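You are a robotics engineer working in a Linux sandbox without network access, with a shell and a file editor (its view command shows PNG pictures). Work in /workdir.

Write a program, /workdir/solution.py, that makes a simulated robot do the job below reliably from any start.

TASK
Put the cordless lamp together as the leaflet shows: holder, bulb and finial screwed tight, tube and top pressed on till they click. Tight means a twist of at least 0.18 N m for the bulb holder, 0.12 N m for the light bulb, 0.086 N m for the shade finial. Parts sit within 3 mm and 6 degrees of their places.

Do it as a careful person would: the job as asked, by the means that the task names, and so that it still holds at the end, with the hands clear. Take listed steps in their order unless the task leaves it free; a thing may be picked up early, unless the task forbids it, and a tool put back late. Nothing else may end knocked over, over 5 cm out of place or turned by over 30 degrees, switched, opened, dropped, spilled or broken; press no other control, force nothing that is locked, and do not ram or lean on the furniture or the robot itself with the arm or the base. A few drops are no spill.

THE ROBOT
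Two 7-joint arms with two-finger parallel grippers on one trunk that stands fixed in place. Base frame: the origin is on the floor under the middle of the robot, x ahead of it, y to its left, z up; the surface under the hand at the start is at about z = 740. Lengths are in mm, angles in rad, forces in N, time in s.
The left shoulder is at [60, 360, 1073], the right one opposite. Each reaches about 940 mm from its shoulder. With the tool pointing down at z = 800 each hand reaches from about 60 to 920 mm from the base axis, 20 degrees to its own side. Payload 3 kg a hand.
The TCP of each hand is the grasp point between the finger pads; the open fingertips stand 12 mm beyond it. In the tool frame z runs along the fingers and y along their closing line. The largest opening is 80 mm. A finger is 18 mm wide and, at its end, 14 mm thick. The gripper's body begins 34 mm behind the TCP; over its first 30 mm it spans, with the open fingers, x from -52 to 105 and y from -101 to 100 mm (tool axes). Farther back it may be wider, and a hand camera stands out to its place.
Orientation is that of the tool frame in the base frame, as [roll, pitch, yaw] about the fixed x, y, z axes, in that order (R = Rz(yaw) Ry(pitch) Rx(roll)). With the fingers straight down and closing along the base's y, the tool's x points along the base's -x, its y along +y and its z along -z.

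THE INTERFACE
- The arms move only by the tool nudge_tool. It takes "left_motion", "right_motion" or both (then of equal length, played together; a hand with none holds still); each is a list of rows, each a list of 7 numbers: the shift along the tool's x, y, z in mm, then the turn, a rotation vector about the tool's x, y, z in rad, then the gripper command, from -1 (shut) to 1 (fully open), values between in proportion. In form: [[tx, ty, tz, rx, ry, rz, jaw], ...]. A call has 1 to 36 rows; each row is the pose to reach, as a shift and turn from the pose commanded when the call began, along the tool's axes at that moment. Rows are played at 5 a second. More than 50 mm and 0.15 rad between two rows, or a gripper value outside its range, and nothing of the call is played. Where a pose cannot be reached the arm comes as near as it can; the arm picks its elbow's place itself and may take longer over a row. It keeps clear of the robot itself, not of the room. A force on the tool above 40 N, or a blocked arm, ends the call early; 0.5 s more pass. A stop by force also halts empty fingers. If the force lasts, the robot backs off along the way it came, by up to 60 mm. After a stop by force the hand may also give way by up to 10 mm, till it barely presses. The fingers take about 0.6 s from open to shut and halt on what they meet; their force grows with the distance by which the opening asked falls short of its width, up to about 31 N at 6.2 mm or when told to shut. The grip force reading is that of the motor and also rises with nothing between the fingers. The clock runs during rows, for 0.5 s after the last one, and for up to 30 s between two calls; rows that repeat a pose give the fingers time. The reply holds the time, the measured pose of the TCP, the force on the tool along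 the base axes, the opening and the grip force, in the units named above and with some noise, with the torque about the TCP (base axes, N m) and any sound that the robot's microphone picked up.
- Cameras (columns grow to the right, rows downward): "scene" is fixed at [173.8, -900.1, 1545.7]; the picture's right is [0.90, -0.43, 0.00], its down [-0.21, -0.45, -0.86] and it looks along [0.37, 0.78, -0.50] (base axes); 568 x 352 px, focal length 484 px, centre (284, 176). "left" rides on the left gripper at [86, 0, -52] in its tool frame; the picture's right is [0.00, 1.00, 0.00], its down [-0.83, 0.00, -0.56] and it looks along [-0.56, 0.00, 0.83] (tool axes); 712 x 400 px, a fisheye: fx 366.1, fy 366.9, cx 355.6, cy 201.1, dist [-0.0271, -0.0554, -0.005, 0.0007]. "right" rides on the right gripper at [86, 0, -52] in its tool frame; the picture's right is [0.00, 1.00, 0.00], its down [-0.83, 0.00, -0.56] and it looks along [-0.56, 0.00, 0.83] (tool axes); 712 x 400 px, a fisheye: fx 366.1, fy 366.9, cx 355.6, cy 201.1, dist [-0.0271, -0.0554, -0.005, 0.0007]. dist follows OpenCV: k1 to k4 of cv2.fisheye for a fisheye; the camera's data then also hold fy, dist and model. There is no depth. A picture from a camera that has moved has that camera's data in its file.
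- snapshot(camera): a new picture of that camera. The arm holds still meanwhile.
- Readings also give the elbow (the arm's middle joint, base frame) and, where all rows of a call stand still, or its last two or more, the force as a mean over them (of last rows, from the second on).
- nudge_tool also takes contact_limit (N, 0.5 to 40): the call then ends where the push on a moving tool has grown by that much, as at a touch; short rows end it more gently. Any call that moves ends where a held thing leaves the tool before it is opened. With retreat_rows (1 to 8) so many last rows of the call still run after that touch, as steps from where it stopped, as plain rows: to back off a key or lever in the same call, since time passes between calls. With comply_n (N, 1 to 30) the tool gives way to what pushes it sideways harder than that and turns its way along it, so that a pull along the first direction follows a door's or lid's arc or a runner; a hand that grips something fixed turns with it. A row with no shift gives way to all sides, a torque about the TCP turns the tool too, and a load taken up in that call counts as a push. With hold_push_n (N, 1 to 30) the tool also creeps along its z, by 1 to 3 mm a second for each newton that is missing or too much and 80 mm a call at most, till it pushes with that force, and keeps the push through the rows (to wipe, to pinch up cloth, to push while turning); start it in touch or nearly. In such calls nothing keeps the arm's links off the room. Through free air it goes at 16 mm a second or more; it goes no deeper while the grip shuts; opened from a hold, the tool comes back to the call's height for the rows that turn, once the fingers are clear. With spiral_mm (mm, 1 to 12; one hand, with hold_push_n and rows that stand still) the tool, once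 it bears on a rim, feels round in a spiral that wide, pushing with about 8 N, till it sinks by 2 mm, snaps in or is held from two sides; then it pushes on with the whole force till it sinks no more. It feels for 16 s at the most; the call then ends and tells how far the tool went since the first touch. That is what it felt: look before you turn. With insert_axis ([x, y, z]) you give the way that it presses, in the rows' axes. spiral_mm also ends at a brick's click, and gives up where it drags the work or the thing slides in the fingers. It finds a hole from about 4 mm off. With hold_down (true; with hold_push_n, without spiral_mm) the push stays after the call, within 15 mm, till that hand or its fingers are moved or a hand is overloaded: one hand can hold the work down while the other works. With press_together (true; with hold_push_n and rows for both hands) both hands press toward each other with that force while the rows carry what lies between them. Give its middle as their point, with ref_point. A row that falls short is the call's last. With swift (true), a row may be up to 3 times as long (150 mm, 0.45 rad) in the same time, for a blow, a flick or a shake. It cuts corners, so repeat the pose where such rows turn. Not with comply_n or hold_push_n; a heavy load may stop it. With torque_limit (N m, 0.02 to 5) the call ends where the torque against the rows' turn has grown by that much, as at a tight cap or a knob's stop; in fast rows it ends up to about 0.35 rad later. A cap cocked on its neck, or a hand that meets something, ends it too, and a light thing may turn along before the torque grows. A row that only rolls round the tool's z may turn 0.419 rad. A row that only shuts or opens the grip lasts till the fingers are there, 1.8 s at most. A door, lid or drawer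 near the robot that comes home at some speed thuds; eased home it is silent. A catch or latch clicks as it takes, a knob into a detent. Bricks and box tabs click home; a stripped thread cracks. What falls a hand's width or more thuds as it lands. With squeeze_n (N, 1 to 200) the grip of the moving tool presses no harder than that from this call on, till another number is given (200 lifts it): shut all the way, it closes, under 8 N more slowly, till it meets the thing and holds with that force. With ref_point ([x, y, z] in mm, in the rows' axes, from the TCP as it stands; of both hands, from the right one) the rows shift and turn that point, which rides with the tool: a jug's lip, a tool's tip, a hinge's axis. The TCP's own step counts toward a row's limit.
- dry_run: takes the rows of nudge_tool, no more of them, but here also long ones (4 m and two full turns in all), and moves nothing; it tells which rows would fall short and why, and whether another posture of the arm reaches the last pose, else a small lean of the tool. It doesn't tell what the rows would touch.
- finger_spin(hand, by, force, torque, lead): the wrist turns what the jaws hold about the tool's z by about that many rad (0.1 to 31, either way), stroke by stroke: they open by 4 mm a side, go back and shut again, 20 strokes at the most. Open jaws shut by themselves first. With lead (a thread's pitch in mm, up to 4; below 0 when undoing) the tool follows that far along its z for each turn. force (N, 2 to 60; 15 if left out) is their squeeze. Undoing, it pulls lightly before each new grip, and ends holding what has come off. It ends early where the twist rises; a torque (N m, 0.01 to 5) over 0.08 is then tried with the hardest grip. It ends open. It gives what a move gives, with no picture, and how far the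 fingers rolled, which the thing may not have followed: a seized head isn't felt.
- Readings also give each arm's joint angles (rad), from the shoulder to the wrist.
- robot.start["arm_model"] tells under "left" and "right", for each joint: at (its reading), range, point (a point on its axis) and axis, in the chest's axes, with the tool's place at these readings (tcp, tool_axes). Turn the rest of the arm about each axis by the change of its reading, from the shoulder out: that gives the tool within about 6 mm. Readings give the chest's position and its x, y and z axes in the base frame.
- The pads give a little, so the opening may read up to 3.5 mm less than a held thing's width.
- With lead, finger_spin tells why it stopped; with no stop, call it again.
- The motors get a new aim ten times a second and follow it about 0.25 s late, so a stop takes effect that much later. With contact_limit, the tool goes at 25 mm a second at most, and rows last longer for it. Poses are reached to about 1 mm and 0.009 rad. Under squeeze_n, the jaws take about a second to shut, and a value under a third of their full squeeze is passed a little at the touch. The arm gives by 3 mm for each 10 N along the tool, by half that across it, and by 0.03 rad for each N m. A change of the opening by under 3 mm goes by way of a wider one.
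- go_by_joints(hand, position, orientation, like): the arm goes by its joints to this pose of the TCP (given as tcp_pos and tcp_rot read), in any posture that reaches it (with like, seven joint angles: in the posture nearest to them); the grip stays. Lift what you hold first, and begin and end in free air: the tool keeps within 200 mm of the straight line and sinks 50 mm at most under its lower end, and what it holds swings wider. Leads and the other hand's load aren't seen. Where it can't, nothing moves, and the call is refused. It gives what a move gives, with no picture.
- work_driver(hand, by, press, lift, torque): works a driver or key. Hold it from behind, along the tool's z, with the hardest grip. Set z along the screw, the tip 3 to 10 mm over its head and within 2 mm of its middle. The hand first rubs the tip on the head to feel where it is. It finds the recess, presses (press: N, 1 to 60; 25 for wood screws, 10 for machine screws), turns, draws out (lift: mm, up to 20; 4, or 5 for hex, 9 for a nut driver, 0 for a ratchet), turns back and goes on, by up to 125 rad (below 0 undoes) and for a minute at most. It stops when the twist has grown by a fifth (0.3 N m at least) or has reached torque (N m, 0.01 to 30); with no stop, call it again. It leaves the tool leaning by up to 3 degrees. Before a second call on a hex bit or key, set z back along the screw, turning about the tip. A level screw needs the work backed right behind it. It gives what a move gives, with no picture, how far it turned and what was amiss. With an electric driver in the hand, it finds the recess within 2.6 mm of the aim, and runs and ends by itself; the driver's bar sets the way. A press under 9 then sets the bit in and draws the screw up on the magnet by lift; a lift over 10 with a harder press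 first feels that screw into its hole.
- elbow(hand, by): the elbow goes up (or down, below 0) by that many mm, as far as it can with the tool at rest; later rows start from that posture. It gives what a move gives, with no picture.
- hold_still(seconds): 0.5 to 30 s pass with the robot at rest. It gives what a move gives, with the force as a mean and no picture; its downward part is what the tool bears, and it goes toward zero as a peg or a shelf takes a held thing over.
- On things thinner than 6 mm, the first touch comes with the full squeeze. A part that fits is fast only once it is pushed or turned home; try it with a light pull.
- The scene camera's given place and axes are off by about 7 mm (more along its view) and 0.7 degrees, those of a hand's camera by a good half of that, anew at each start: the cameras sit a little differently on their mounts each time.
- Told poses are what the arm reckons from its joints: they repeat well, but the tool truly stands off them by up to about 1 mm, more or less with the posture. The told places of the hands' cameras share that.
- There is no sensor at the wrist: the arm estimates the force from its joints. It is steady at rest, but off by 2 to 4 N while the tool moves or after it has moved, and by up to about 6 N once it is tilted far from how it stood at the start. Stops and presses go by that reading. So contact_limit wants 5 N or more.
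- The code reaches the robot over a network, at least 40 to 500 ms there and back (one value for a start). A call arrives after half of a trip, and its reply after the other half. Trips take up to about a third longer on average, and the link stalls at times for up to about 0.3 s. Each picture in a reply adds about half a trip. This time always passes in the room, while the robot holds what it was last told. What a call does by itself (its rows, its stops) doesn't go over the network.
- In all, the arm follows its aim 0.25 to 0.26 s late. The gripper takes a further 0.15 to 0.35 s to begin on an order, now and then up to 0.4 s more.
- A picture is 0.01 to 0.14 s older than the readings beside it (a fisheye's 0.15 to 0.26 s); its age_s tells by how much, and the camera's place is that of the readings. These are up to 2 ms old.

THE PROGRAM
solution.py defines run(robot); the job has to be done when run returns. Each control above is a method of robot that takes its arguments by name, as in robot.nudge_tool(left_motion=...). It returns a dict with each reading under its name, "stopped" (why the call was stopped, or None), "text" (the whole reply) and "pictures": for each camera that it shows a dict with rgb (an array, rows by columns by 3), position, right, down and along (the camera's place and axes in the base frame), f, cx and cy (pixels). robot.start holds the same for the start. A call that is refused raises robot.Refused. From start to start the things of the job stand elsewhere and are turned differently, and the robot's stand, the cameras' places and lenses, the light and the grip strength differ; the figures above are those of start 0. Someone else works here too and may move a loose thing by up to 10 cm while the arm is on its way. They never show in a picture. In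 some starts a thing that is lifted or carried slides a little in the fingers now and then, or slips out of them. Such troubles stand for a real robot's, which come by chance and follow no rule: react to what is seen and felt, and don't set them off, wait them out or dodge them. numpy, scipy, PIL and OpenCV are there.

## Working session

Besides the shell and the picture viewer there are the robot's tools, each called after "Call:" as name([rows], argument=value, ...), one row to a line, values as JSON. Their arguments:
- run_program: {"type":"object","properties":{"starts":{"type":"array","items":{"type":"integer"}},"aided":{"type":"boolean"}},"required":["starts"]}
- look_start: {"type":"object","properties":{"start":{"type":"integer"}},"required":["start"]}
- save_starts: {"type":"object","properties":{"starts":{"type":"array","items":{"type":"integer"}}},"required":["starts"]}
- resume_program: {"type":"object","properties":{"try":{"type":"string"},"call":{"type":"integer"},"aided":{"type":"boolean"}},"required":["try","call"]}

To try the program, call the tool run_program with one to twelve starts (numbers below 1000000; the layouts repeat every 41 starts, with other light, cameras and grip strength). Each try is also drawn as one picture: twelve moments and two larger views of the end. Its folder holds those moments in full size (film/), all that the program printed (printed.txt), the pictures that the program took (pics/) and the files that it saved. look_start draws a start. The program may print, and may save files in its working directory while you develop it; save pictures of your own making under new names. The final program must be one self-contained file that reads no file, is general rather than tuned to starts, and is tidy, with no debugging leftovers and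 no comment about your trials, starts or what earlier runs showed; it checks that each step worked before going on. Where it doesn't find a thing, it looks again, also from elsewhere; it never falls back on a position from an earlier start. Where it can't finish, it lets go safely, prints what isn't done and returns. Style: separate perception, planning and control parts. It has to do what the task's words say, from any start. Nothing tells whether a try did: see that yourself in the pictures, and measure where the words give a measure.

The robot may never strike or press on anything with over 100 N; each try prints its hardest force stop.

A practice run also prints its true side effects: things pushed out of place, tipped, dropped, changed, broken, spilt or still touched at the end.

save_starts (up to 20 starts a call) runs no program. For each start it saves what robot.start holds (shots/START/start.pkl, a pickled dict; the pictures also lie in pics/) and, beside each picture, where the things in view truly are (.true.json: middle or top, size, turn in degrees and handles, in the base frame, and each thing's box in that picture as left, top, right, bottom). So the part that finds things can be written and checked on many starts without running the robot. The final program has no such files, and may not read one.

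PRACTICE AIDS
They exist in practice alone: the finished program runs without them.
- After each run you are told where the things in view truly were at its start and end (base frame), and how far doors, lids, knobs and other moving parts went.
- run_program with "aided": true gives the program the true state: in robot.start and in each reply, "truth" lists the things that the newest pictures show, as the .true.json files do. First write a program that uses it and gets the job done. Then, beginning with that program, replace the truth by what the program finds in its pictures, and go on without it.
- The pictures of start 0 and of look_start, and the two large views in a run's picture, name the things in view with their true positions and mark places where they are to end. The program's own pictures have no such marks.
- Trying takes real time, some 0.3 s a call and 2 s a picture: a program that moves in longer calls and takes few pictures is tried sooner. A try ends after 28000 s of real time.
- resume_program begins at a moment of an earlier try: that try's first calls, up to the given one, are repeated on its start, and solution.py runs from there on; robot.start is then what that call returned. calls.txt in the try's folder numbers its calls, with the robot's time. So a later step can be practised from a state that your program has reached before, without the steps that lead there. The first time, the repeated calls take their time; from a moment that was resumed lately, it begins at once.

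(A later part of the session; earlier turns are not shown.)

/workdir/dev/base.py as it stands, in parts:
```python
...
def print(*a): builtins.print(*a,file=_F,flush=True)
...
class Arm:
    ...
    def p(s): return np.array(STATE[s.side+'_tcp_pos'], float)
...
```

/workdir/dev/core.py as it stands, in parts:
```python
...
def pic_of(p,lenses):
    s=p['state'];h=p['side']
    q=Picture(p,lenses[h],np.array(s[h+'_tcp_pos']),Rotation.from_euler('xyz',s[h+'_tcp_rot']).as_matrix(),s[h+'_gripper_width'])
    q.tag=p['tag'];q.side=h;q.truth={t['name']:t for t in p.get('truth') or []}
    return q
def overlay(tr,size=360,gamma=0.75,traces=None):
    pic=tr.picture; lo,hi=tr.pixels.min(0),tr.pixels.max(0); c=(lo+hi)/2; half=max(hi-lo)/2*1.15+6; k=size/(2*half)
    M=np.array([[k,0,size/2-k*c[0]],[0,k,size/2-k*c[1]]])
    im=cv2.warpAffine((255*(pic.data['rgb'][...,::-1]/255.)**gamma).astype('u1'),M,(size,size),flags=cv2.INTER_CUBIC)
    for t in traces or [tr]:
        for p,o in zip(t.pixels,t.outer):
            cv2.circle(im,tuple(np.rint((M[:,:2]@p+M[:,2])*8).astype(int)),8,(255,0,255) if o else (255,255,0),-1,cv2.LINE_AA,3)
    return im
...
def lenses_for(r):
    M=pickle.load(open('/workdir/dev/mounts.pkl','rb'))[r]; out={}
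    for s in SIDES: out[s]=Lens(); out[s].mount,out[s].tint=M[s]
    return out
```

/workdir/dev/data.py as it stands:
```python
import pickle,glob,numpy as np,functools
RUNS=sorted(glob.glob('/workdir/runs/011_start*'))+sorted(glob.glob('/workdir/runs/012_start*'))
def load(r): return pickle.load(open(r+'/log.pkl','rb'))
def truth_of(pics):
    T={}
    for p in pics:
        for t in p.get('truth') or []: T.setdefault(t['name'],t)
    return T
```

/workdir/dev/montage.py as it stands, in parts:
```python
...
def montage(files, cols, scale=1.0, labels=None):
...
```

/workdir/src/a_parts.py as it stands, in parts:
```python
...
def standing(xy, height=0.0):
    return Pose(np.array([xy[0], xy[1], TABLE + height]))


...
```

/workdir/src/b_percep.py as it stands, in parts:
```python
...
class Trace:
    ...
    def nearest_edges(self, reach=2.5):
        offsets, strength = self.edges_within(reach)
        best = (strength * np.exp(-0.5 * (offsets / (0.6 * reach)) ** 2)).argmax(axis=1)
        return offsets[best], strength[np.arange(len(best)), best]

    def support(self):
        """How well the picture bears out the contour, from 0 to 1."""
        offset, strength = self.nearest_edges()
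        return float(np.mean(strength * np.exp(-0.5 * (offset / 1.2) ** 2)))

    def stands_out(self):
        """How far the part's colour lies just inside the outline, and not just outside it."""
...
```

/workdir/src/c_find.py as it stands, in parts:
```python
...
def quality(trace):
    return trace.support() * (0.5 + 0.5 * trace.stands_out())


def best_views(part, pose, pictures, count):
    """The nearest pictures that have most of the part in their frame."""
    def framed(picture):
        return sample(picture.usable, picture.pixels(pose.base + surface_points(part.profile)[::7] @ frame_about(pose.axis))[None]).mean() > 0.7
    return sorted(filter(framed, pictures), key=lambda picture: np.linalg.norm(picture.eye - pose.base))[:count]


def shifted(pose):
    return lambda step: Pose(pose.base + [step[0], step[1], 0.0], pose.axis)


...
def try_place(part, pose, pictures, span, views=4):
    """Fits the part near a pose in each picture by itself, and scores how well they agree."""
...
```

```bash
cd /workdir && cat dev/layouts.py dev/montage.py dev/sheet.py; python3 dev/layouts.py 2>&1 | tail -30; ls view runs/012_start19 runs/012_start19/pics | head -80; cat shots/0/pics/*scene.true.json | head -60
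```

```text
import json,pickle,numpy as np
NAMES=['lamp foot','seat disc','pear vase','spacer ring','round bead','gallery dish','bulb holder','light bulb','opal tube','studded top','lamp shade','shade finial']
def truth(s):
    T={}
    for c in ['scene','right','left']:
        for t in json.load(open(f'/workdir/shots/{s}/pics/000_{c}.true.json'))['things']: T[t['name']]=t
    return T
if __name__=='__main__':
    print('   '+' '.join(f'{n[-8:]:>9}' for n in NAMES))
    for s in range(20):
        T=truth(s)
        o=[]
        for n in NAMES:
            if n not in T: o.append('    -    '); continue
            c=np.array(T[n]['centre'][:2])
            o.append('%4d/%-4d'%(np.linalg.norm(c-[60,360]),np.linalg.norm(c-[60,-360])))
        print('%2d'%s,' '.join(o))
    print('relative to foot')
    for s in range(20):
        T=truth(s)
        if 'lamp foot' not in T: continue
        f=np.array(T['lamp foot']['centre'][:2])
        print('%2d'%s,' '.join('%4d,%-4d'%tuple(np.array(T[n]['centre'][:2])-(f if n!='lamp foot' else 0)) if n in T else '    -    ' for n in NAMES), [(n,list(np.array(T[n]['centre'][:2])-f)) for n in ('leaflet',) if n in T])
import sys, cv2, numpy as np
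def montage(files, cols, scale=1.0, labels=None):
    ims=[cv2.imread(f) if isinstance(f,str) else f for f in files]
    ims=[cv2.resize(i,None,fx=scale,fy=scale,interpolation=cv2.INTER_CUBIC if scale>1 else cv2.INTER_AREA) for i in ims]
    h=max(i.shape[0] for i in ims); w=max(i.shape[1] for i in ims)
    rows=(len(ims)+cols-1)//cols
    out=np.zeros((rows*h,cols*w,3),np.uint8)
    for k,i in enumerate(ims):
        r,c=divmod(k,cols)
        out[r*h:r*h+i.shape[0],c*w:c*w+i.shape[1]]=i
        l=labels[k] if labels else (files[k] if isinstance(files[k],str) else str(k))
        cv2.putText(out,str(l)[-40:],(c*w+3,r*h+12),cv2.FONT_HERSHEY_SIMPLEX,0.4,(0,255,255),1)
    return out
if __name__=='__main__':
    cv2.imwrite(sys.argv[1],montage(sys.argv[4:],int(sys.argv[2]),float(sys.argv[3])))
import cv2,glob,sys,pickle,re
sys.path.insert(0,'/workdir/dev')
from montage import montage
L=pickle.load(open(sys.argv[1]+'/log.pkl','rb'))
S=[(i,p) for i,p in enumerate(L) if re.search(sys.argv[2],p['tag'])]
cv2.imwrite(sys.argv[3] if len(sys.argv)>3 else 'view/a.png',montage([p['rgb'][:,156:556,::-1].copy() for i,p in S],int(sys.argv[4]) if len(sys.argv)>4 else 5,float(sys.argv[5]) if len(sys.argv)>5 else 0.8,[f"{i} {p['tag']}" for i,p in S]))
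 9  783/736   638/622   626/896   633/769   723/608   760/857   701/1017  689/501   864/854   834/564  1076/769   944/629 
10  691/741   733/1086  615/941   659/876   592/646   491/771   676/823   765/653   440/629   875/480   901/663   846/760 
11  700/840   673/599   788/1130  549/751   479/884   615/1073  557/928   675/955   642/488   594/695   853/724   846/894 
12  716/811   597/693   657/877   528/971   853/816   546/841   565/915   798/958   766/987   550/536  1055/874   768/723 
13  741/691   643/481   511/766   784/1011  599/717   590/926   602/814   715/460   795/618   822/367   959/649   654/363 
14  652/801   633/916   599/1094  536/959   608/983   436/852   559/874   694/708   437/766   544/500   829/684   675/466 
15  691/741   511/584   591/826   495/830   633/1007  771/1036  576/912   602/577   784/708   756/501   894/654   683/506 
16  715/715   576/571   694/850   615/859   556/686   683/1012  780/1028  616/466   889/583   935/534   990/749   807/660 
17  716/811   490/902   750/1023  624/850   561/875   512/726   749/1077  642/554   727/942   529/617   898/708   615/454 
18  691/741   638/893   702/1020  471/838   815/722   676/853   522/713   525/612   581/750   846/465   937/674   677/500 
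19  783/736   577/658   650/836   652/724   749/973   490/764   542/727   824/660   683/521   770/460   970/628   851/859 
relative to foot
 0  778,150    48,404   103,131  -211,143  -206,224     7,237  -136,123  -154,-49     9,140   -18,-183   96,-347 -238,-180 []
 1  778,-50    32,137   -72,199    87,329  -128,-12  -217,2     -94,312  -206,-135   60,-127  -82,-271   92,-305 -188,-372 []
 3  678,0    -213,275   -41,320   100,178    62,300   -28,196  -131,8     -95,-241 -198,58   -237,-355   72,-327   42,-181 []
 4  678,-50    77,227   -75,141  -198,195    56,-117   36,327   -69,241    35,145  -222,42    -27,-125   60,-275  -62,-302 []
 6  678,50     17,160   115,303  -160,374    32,451  -184,-86  -151,207  -132,-193 -110,-412 -143,-265   60,-275   43,-154 [('leaflet', [np.float64(259.0), np.float64(0.0)])]
 7  678,0      62,396   -87,127   107,149   -69,237  -173,-65  -181,343  -235,-234   -3,-387 -185,-156   -2,-248   80,-109 [('leaflet', [np.float64(245.0), np.float64(54.0)])]
 8  678,150  -247,28    -28,435    73,236   -29,-128  -64,145   -80,271   -78,-231 -118,-3   -230,-200  146,-355 -208,-93  []
 9  728,-50  -151,36    -46,335   -77,183  -115,-57    50,158    33,428  -210,-106  112,38   -112,-212  101,-344  -39,-295 []
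10  678,50    111,395    -3,303    29,182  -115,-4   -140,195    26,104   -14,-160 -236,90   -138,-422   38,-308   95,-146 [('leaflet', [np.float64(259.0), np.float64(0.0)])]
11  728,150  -146,-216  115,305  -148,32   -189,233   -79,388  -111,233     6,167  -242,-271 -138,-60    23,-291  123,-92  []
12  728,100  -137,-14   -23,135  -149,361    84,-143 -127,185  -103,260   113,95     93,169  -261,-110  199,-342  -16,-147 [('leaflet', [np.float64(259.0), np.float64(0.0)])]
13  678,-50  -197,-77  -124,276   163,332   -74,158   -28,405   -35,259  -183,-158  -28,-123 -251,-326   31,-297 -289,-156 [('leaflet', [np.float64(259.0), np.float64(0.0)])]
14  678,150    13,154   -61,432   -87,289   -12,264  -182,222   -60,163   -16,-136 -189,125  -240,-182   34,-302 -194,-316 []
15  678,50   -207,6     -41,182  -125,258    12,376   153,282   -42,298  -151,-71    32,-129 -136,-273   29,-308 -159,-197 [('leaflet', [np.float64(259.0), np.float64(0.0)])]
16  678,0    -171,-4     49,168   -12,250  -120,112    65,388   161,312  -222,-113  -36,-313  -86,-409  128,-291    8,-150 [('leaflet', [np.float64(203.0), np.float64(54.0)])]
17  728,100  -179,299    82,237   -57,131  -108,213  -187,84     79,316  -194,-173   51,149  -225,-30    25,-312 -282,-220 []
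18  678,50     14,221    84,331  -147,284    56,-149   36,138  -134,114  -181,19    -73,106  -153,-397   53,-345 -166,-195 [('leaflet', [np.float64(259.0), np.float64(0.0)])]
19  728,-50  -169,119   -40,242   -84,118    76,318  -193,289  -163,213   -36,-119 -197,-85  -217,-215  -40,-330  108,60   []
runs/012_start19:
calls.txt
film
film.png
log.pkl
out.txt
pics
printed.txt
solution.py

runs/012_start19/pics:
000_left.json
000_left.png
000_right.json
000_right.png
000_scene.json
000_scene.png
002_right.json
002_right.png
003_left.json
003_left.png
005_right.json
005_right.png
006_left.json
006_left.png
009_right.json
009_right.png
010_left.json
010_left.png
012_right.json
012_right.png
013_left.json
013_left.png
018_left.json
018_left.png
022_left.json
022_left.png
024_left.json
024_left.png
027_left.json
027_left.png
030_left.json
030_left.png
039_left.json
039_left.png
043_left.json
043_left.png
045_left.json
045_left.png
048_left.json
048_left.png
051_left.json
051_left.png
060_left.json
060_left.png
064_left.json
064_left.png
066_left.json
066_left.png
069_left.json
069_left.png
072_left.json
072_left.png
081_left.json
081_left.png
085_left.json
085_left.png
087_left.json
087_left.png
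090_left.json
090_left.png
093_left.json
093_left.png
102_left.json
102_left.png
105_left.json
105_left.png
108_left.json
108_left.png
111_left.json
{"time_s": 0.0, "things": [{"name": "seat disc", "centre": [826.0, 554.0, 747.0], "size": [54.0, 51.0, 13.0], "yaw": 2.0, "tilt": 0, "foot_top_z": [740.0, 753.0]}, {"name": "pear vase", "centre": [881.0, 281.0, 769.0], "size": [57.0, 54.0, 58.0], "yaw": -6.0, "tilt": 0, "foot_top_z": [740.0, 798.0], "box": [325, 159, 343, 179]}, {"name": "spacer ring", "centre": [567.0, 293.0, 745.0], "size": [34.0, 32.0, 11.0], "yaw": -135.0, "tilt": 0, "foot_top_z": [740.0, 751.0], "box": [238, 191, 249, 199]}, {"name": "round bead", "centre": [572.0, 374.0, 757.0], "size": [42.0, 40.0, 34.0], "yaw": -81.0, "tilt": 0, "foot_top_z": [740.0, 774.0], "box": [230, 173, 243, 186]}, {"name": "gallery dish", "centre": [785.0, 387.0, 747.0], "size": [59.0, 59.0, 14.0], "yaw": -75.0, "tilt": 0, "foot_top_z": [740.0, 754.0], "box": [285, 160, 300, 172]}, {"name": "lamp shade", "centre": [874.0, -197.0, 794.0], "size": [170.0, 170.0, 108.0], "yaw": 177.0, "tilt": 0, "foot_top_z": [740.0, 848.0], "box": [392, 215, 462, 286]}, {"name": "bulb holder", "centre": [642.0, 273.0, 756.0], "size": [28.0, 28.0, 32.0], "yaw": 41.0, "tilt": 0, "foot_top_z": [740.0, 772.0], "box": [264, 183, 273, 196]}, {"name": "light bulb", "centre": [624.0, 101.0, 770.0], "size": [35.0, 35.0, 61.0], "yaw": 5.0, "tilt": 0, "foot_top_z": [740.0, 801.0], "box": [280, 206, 293, 226]}, {"name": "opal tube", "centre": [787.0, 290.0, 785.0], "size": [50.0, 50.0, 90.0], "yaw": 117.0, "tilt": 0, "foot_top_z": [740.0, 830.0], "box": [300, 153, 316, 185]}, {"name": "studded top", "centre": [760.0, -33.0, 762.0], "size": [52.0, 52.0, 44.0], "yaw": 162.0, "tilt": 0, "foot_top_z": [740.0, 784.0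], "box": [343, 225, 363, 243]}, {"name": "shade finial", "centre": [540.0, -30.0, 754.0], "size": [24.0, 24.0, 28.0], "yaw": -128.0, "tilt": 0, "foot_top_z": [740.0, 768.0], "box": [274, 252, 283, 264]}, {"name": "lamp foot", "centre": [778.0, 150.0, 816.0], "size": [124.0, 124.0, 153.0], "yaw": -90.0, "tilt": 0, "foot_top_z": [740.0, 892.0], "box": [305, 158, 347, 215]}]}
```

View /workdir/start0/pics/000_scene.png

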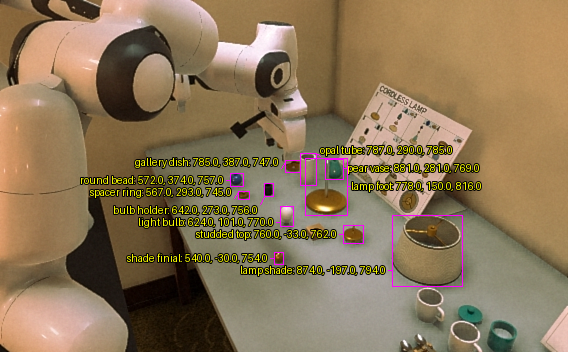

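```bash
cd /workdir && python3 dev/montage.py view/a.png 2 1.0 runs/012_start19/pics/00[2356]_*.png runs/012_start19/pics/009_*.png runs/012_start19/pics/01[023]_*.png; python3 dev/layouts.py | head -22
```

```text
    amp foot  eat disc  ear vase  cer ring  und bead  ery dish  b holder  ght bulb  pal tube  dded top  mp shade  e finial
 0  748/880   790/1192  824/1041  511/826   512/894   725/1040  588/859   620/728   730/975   802/772   986/830   618/582 
 1  826/782   798/873   679/822   809/1027  725/660   646/590   631/881   747/541   945/799   931/637  1080/810   944/533 
 2     -      567/910   729/1014  619/1005  680/1098  599/821   456/893   700/627   774/757   848/860   890/674   611/658 
 3  715/715   413/753   578/891   740/897   682/947   612/810   600/610   796/536   517/592   810/381   973/690   853/683 
 4  741/691   718/878   605/705   471/656   855/701   659/912   574/777   704/795   540/529   797/619   963/678   903/556 
 5     -      586/813   568/939   628/1023  739/1002  479/961   785/1089  528/701   634/454   803/772   847/677   589/525 
 6  691/741   652/853   733/1022  462/907   665/1078  587/541   478/773   699/532   882/508   745/496   895/691   807/708 
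 7  715/715   680/1016  579/720   755/885   562/811   615/533   437/827   706/403   967/615   673/478   865/626   840/741 
 8  652/801   413/653   631/1114  691/1016  679/702   557/857   541/948   697/607   543/712   564/496   950/779   509/584 
 9  783/736   638/622   626/896   633/769   723/608   760/857   701/1017  689/501   864/854   834/564  1076/769   944/629 
10  691/741   733/1086  615/941   659/876   592/646   491/771   676/823   765/653   440/629   875/480   901/663   846/760 
11  700/840   673/599   788/1130  549/751   479/884   615/1073  557/928   675/955   642/488   594/695   853/724   846/894 
12  716/811   597/693   657/877   528/971   853/816   546/841   565/915   798/958   766/987   550/536  1055/874   768/723 
13  741/691   643/481   511/766   784/1011  599/717   590/926   602/814   715/460   795/618   822/367   959/649   654/363 
14  652/801   633/916   599/1094  536/959   608/983   436/852   559/874   694/708   437/766   544/500   829/684   675/466 
15  691/741   511/584   591/826   495/830   633/1007  771/1036  576/912   602/577   784/708   756/501   894/654   683/506 
16  715/715   576/571   694/850   615/859   556/686   683/1012  780/1028  616/466   889/583   935/534   990/749   807/660 
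17  716/811   490/902   750/1023  624/850   561/875   512/726   749/1077  642/554   727/942   529/617   898/708   615/454 
18  691/741   638/893   702/1020  471/838   815/722   676/853   522/713   525/612   581/750   846/465   937/674   677/500 
19  783/736   577/658   650/836   652/724   749/973   490/764   542/727   824/660   683/521   770/460   970/628   851/859 
relative to foot
```

View /workdir/view/a.png

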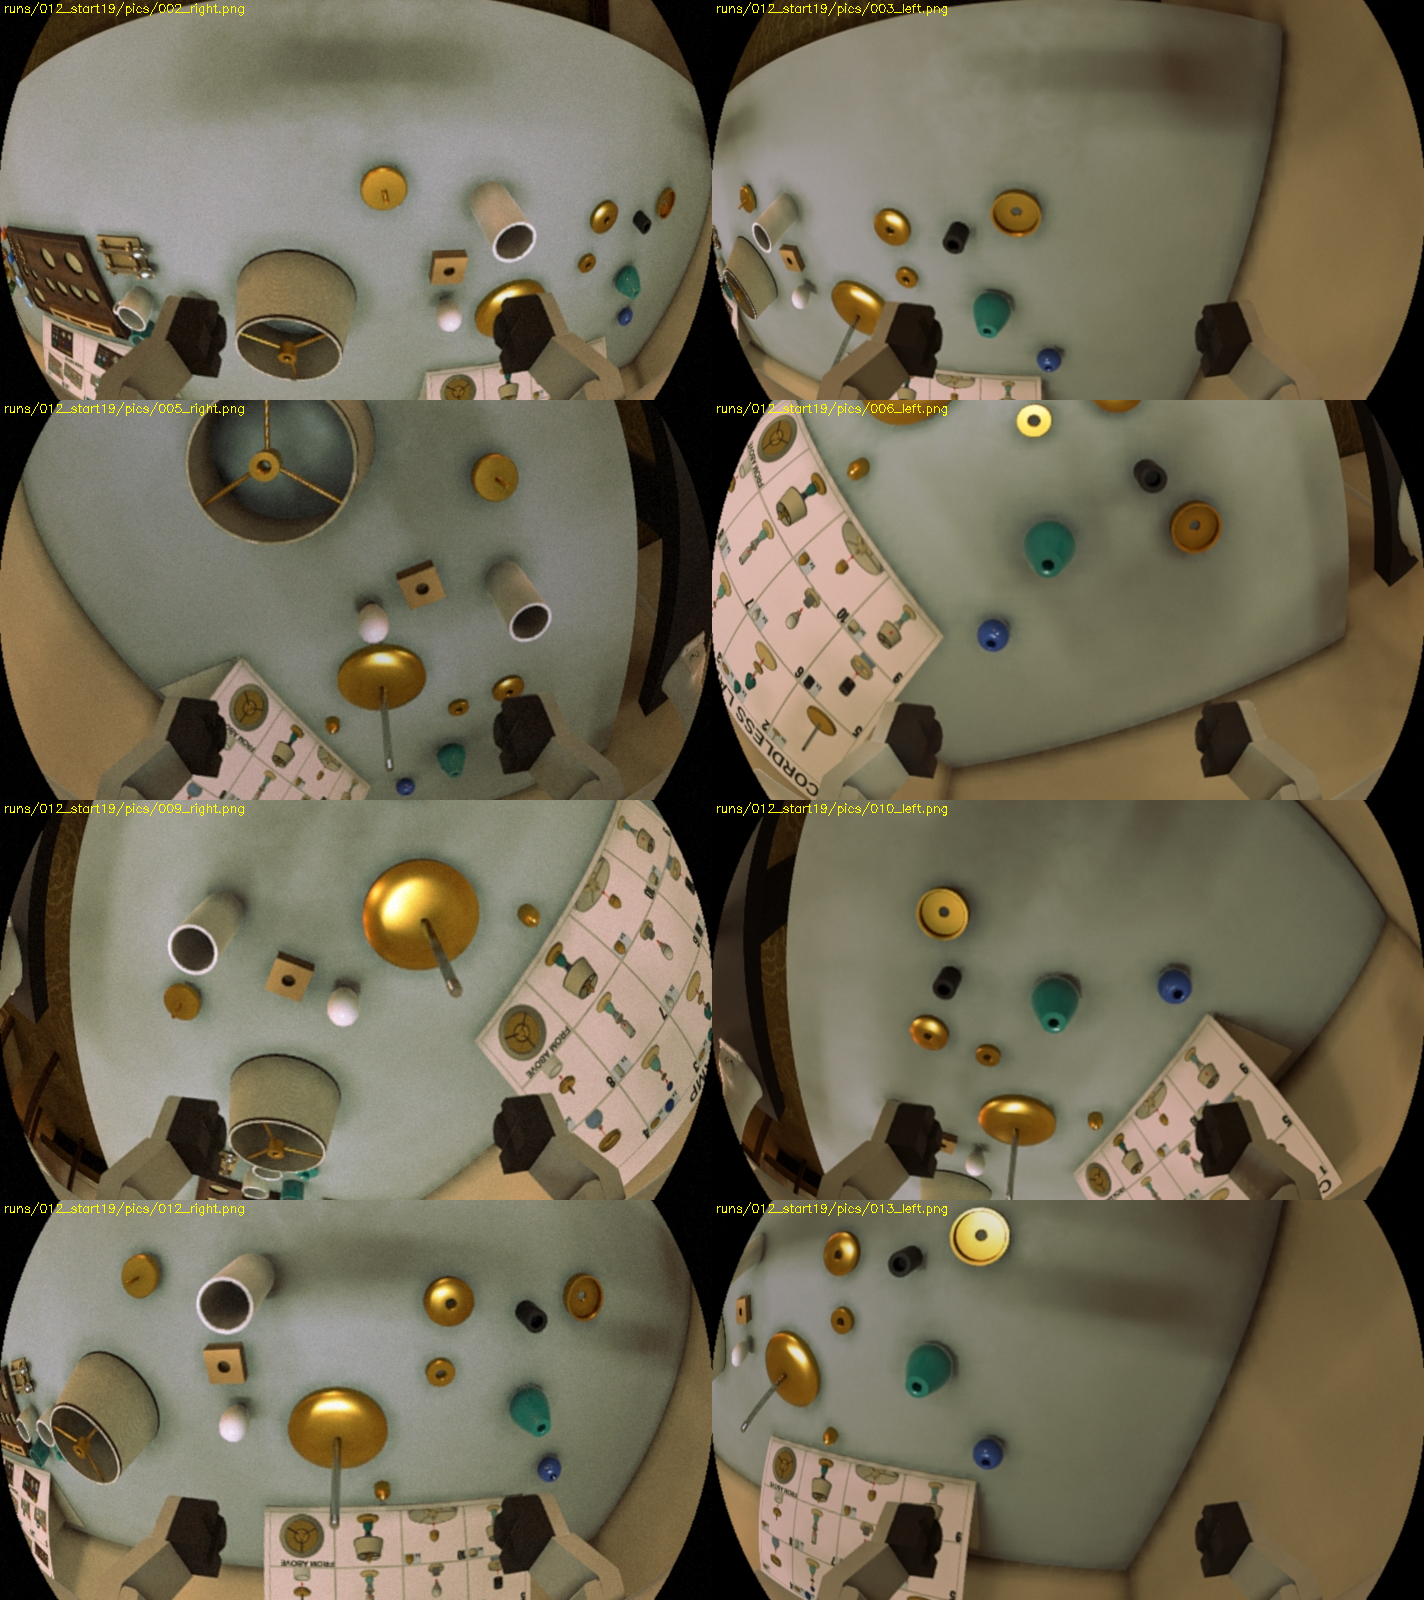

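```bash
cd /workdir && cat > dev/t6.py <<'EOF'
from core import *
import time
BR=[SEAT,DISH,TOP,RING,FINIAL]
M={}
for r in RUNS:
    L=load(r); lenses=lenses_for(r); S=[p for p in L if p['tag']=='survey']; T=truth_of(S)
    P=[pic_of(p,lenses) for p in S]
    for a in BR:
        for b in BR:
            pose=standing(T[a.name]['centre'])
            V=best_views(b,pose,P,4)
            res=fit(V,b,shifted(pose),[6,6])
            tr=res[1]
            sup=np.array([t.support() for t in tr]); so=np.array([t.stands_out() for t in tr])
            def inner(t):
                o,s=t.nearest_edges(); v=s*np.exp(-0.5*(o/1.2)**2); return v[~t.outer].mean() if (~t.outer).any() else 0
            M.setdefault((a,b),[]).append((np.mean([quality(t) for t in tr]),try_place(b,pose,P,6).score,np.mean([inner(t) for t in tr])))
for k in range(3):
    print('metric',k)
    for a in BR:
        print('%-13s'%a.name,' | '.join('%.2f %.2f %.2f'%tuple(np.percentile(np.array(M[a,b])[:,k],[0,50,100])) for b in BR),' wins',np.mean(np.argmax([np.array(M[a,b])[:,k] for b in BR],axis=0)==BR.index(a)))
EOF
python3 dev/t6.py
```

```text
metric 0
seat disc     0.61 0.70 0.77 | 0.20 0.25 0.32 | 0.34 0.41 0.53 | 0.15 0.24 0.46 | 0.13 0.18 0.23  wins 1.0
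gallery dish  0.40 0.61 0.76 | 0.48 0.56 0.63 | 0.27 0.34 0.50 | 0.09 0.11 0.26 | 0.08 0.14 0.18  wins 0.4090909090909091
studded top   0.26 0.37 0.48 | 0.18 0.21 0.26 | 0.52 0.68 0.82 | 0.13 0.19 0.30 | 0.05 0.13 0.29  wins 1.0
spacer ring   0.05 0.07 0.14 | 0.04 0.05 0.07 | 0.08 0.11 0.14 | 0.59 0.69 0.75 | 0.34 0.44 0.53  wins 1.0
shade finial  0.03 0.06 0.10 | 0.02 0.04 0.07 | 0.03 0.05 0.13 | 0.17 0.22 0.38 | 0.62 0.73 0.82  wins 1.0
metric 1
seat disc     0.64 0.74 0.81 | 0.27 0.31 0.43 | 0.53 0.75 0.79 | 0.19 0.25 0.48 | 0.18 0.23 0.27  wins 0.5
gallery dish  0.52 0.69 0.82 | 0.52 0.61 0.70 | 0.40 0.46 0.57 | 0.12 0.16 0.32 | 0.13 0.19 0.22  wins 0.36363636363636365
studded top   0.42 0.51 0.63 | 0.22 0.25 0.30 | 0.65 0.74 0.85 | 0.17 0.24 0.32 | 0.10 0.15 0.23  wins 1.0
spacer ring   0.07 0.09 0.14 | 0.04 0.07 0.09 | 0.10 0.14 0.20 | 0.67 0.73 0.80 | 0.47 0.55 0.60  wins 1.0
shade finial  0.05 0.08 0.12 | 0.02 0.05 0.10 | 0.04 0.09 0.16 | 0.24 0.30 0.43 | 0.66 0.79 0.85  wins 1.0
metric 2
seat disc     0.34 0.47 0.54 | 0.15 0.28 0.41 | 0.10 0.19 0.36 | 0.10 0.17 0.54 | 0.00 0.00 0.00  wins 0.8181818181818182
gallery dish  0.08 0.15 0.26 | 0.31 0.45 0.51 | 0.05 0.11 0.21 | 0.12 0.21 0.31 | 0.00 0.00 0.00  wins 1.0
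studded top   0.09 0.13 0.21 | 0.05 0.12 0.21 | 0.34 0.46 0.53 | 0.07 0.12 0.23 | 0.00 0.00 0.00  wins 1.0
spacer ring   0.15 0.35 0.45 | 0.24 0.33 0.42 | 0.03 0.17 0.25 | 0.26 0.42 0.49 | 0.00 0.00 0.00  wins 0.8181818181818182
shade finial  0.22 0.32 0.38 | 0.13 0.23 0.33 | 0.14 0.19 0.31 | 0.19 0.27 0.35 | 0.00 0.00 0.00  wins 0.0
```

```bash
cd /workdir && cat > dev/t7.py <<'EOF'
from core import *
ims=[];lab=[]
for r in RUNS[10:14]:
    L=load(r); lenses=lenses_for(r); S=[p for p in L if p['tag']=='survey']; T=truth_of(S)
    P=[pic_of(p,lenses) for p in S]
    a=DISH
    pose=standing(T[a.name]['centre'])
    V=best_views(a,pose,P,4)+[pic_of(p,lenses) for p in L if p['tag']==a.name+' over'][:1]
    for v in (V+V)[:5]:
        res=fit([v],a,shifted(pose),[4,4]); t=res[1][0]
        ims.append(overlay(t,300)); lab.append('%.2f %.2f'%(t.support(),t.stands_out()))
cv2.imwrite('view/a.png',montage(ims,5,1,lab))
EOF
python3 dev/t7.py
```

```text
(no output)
```

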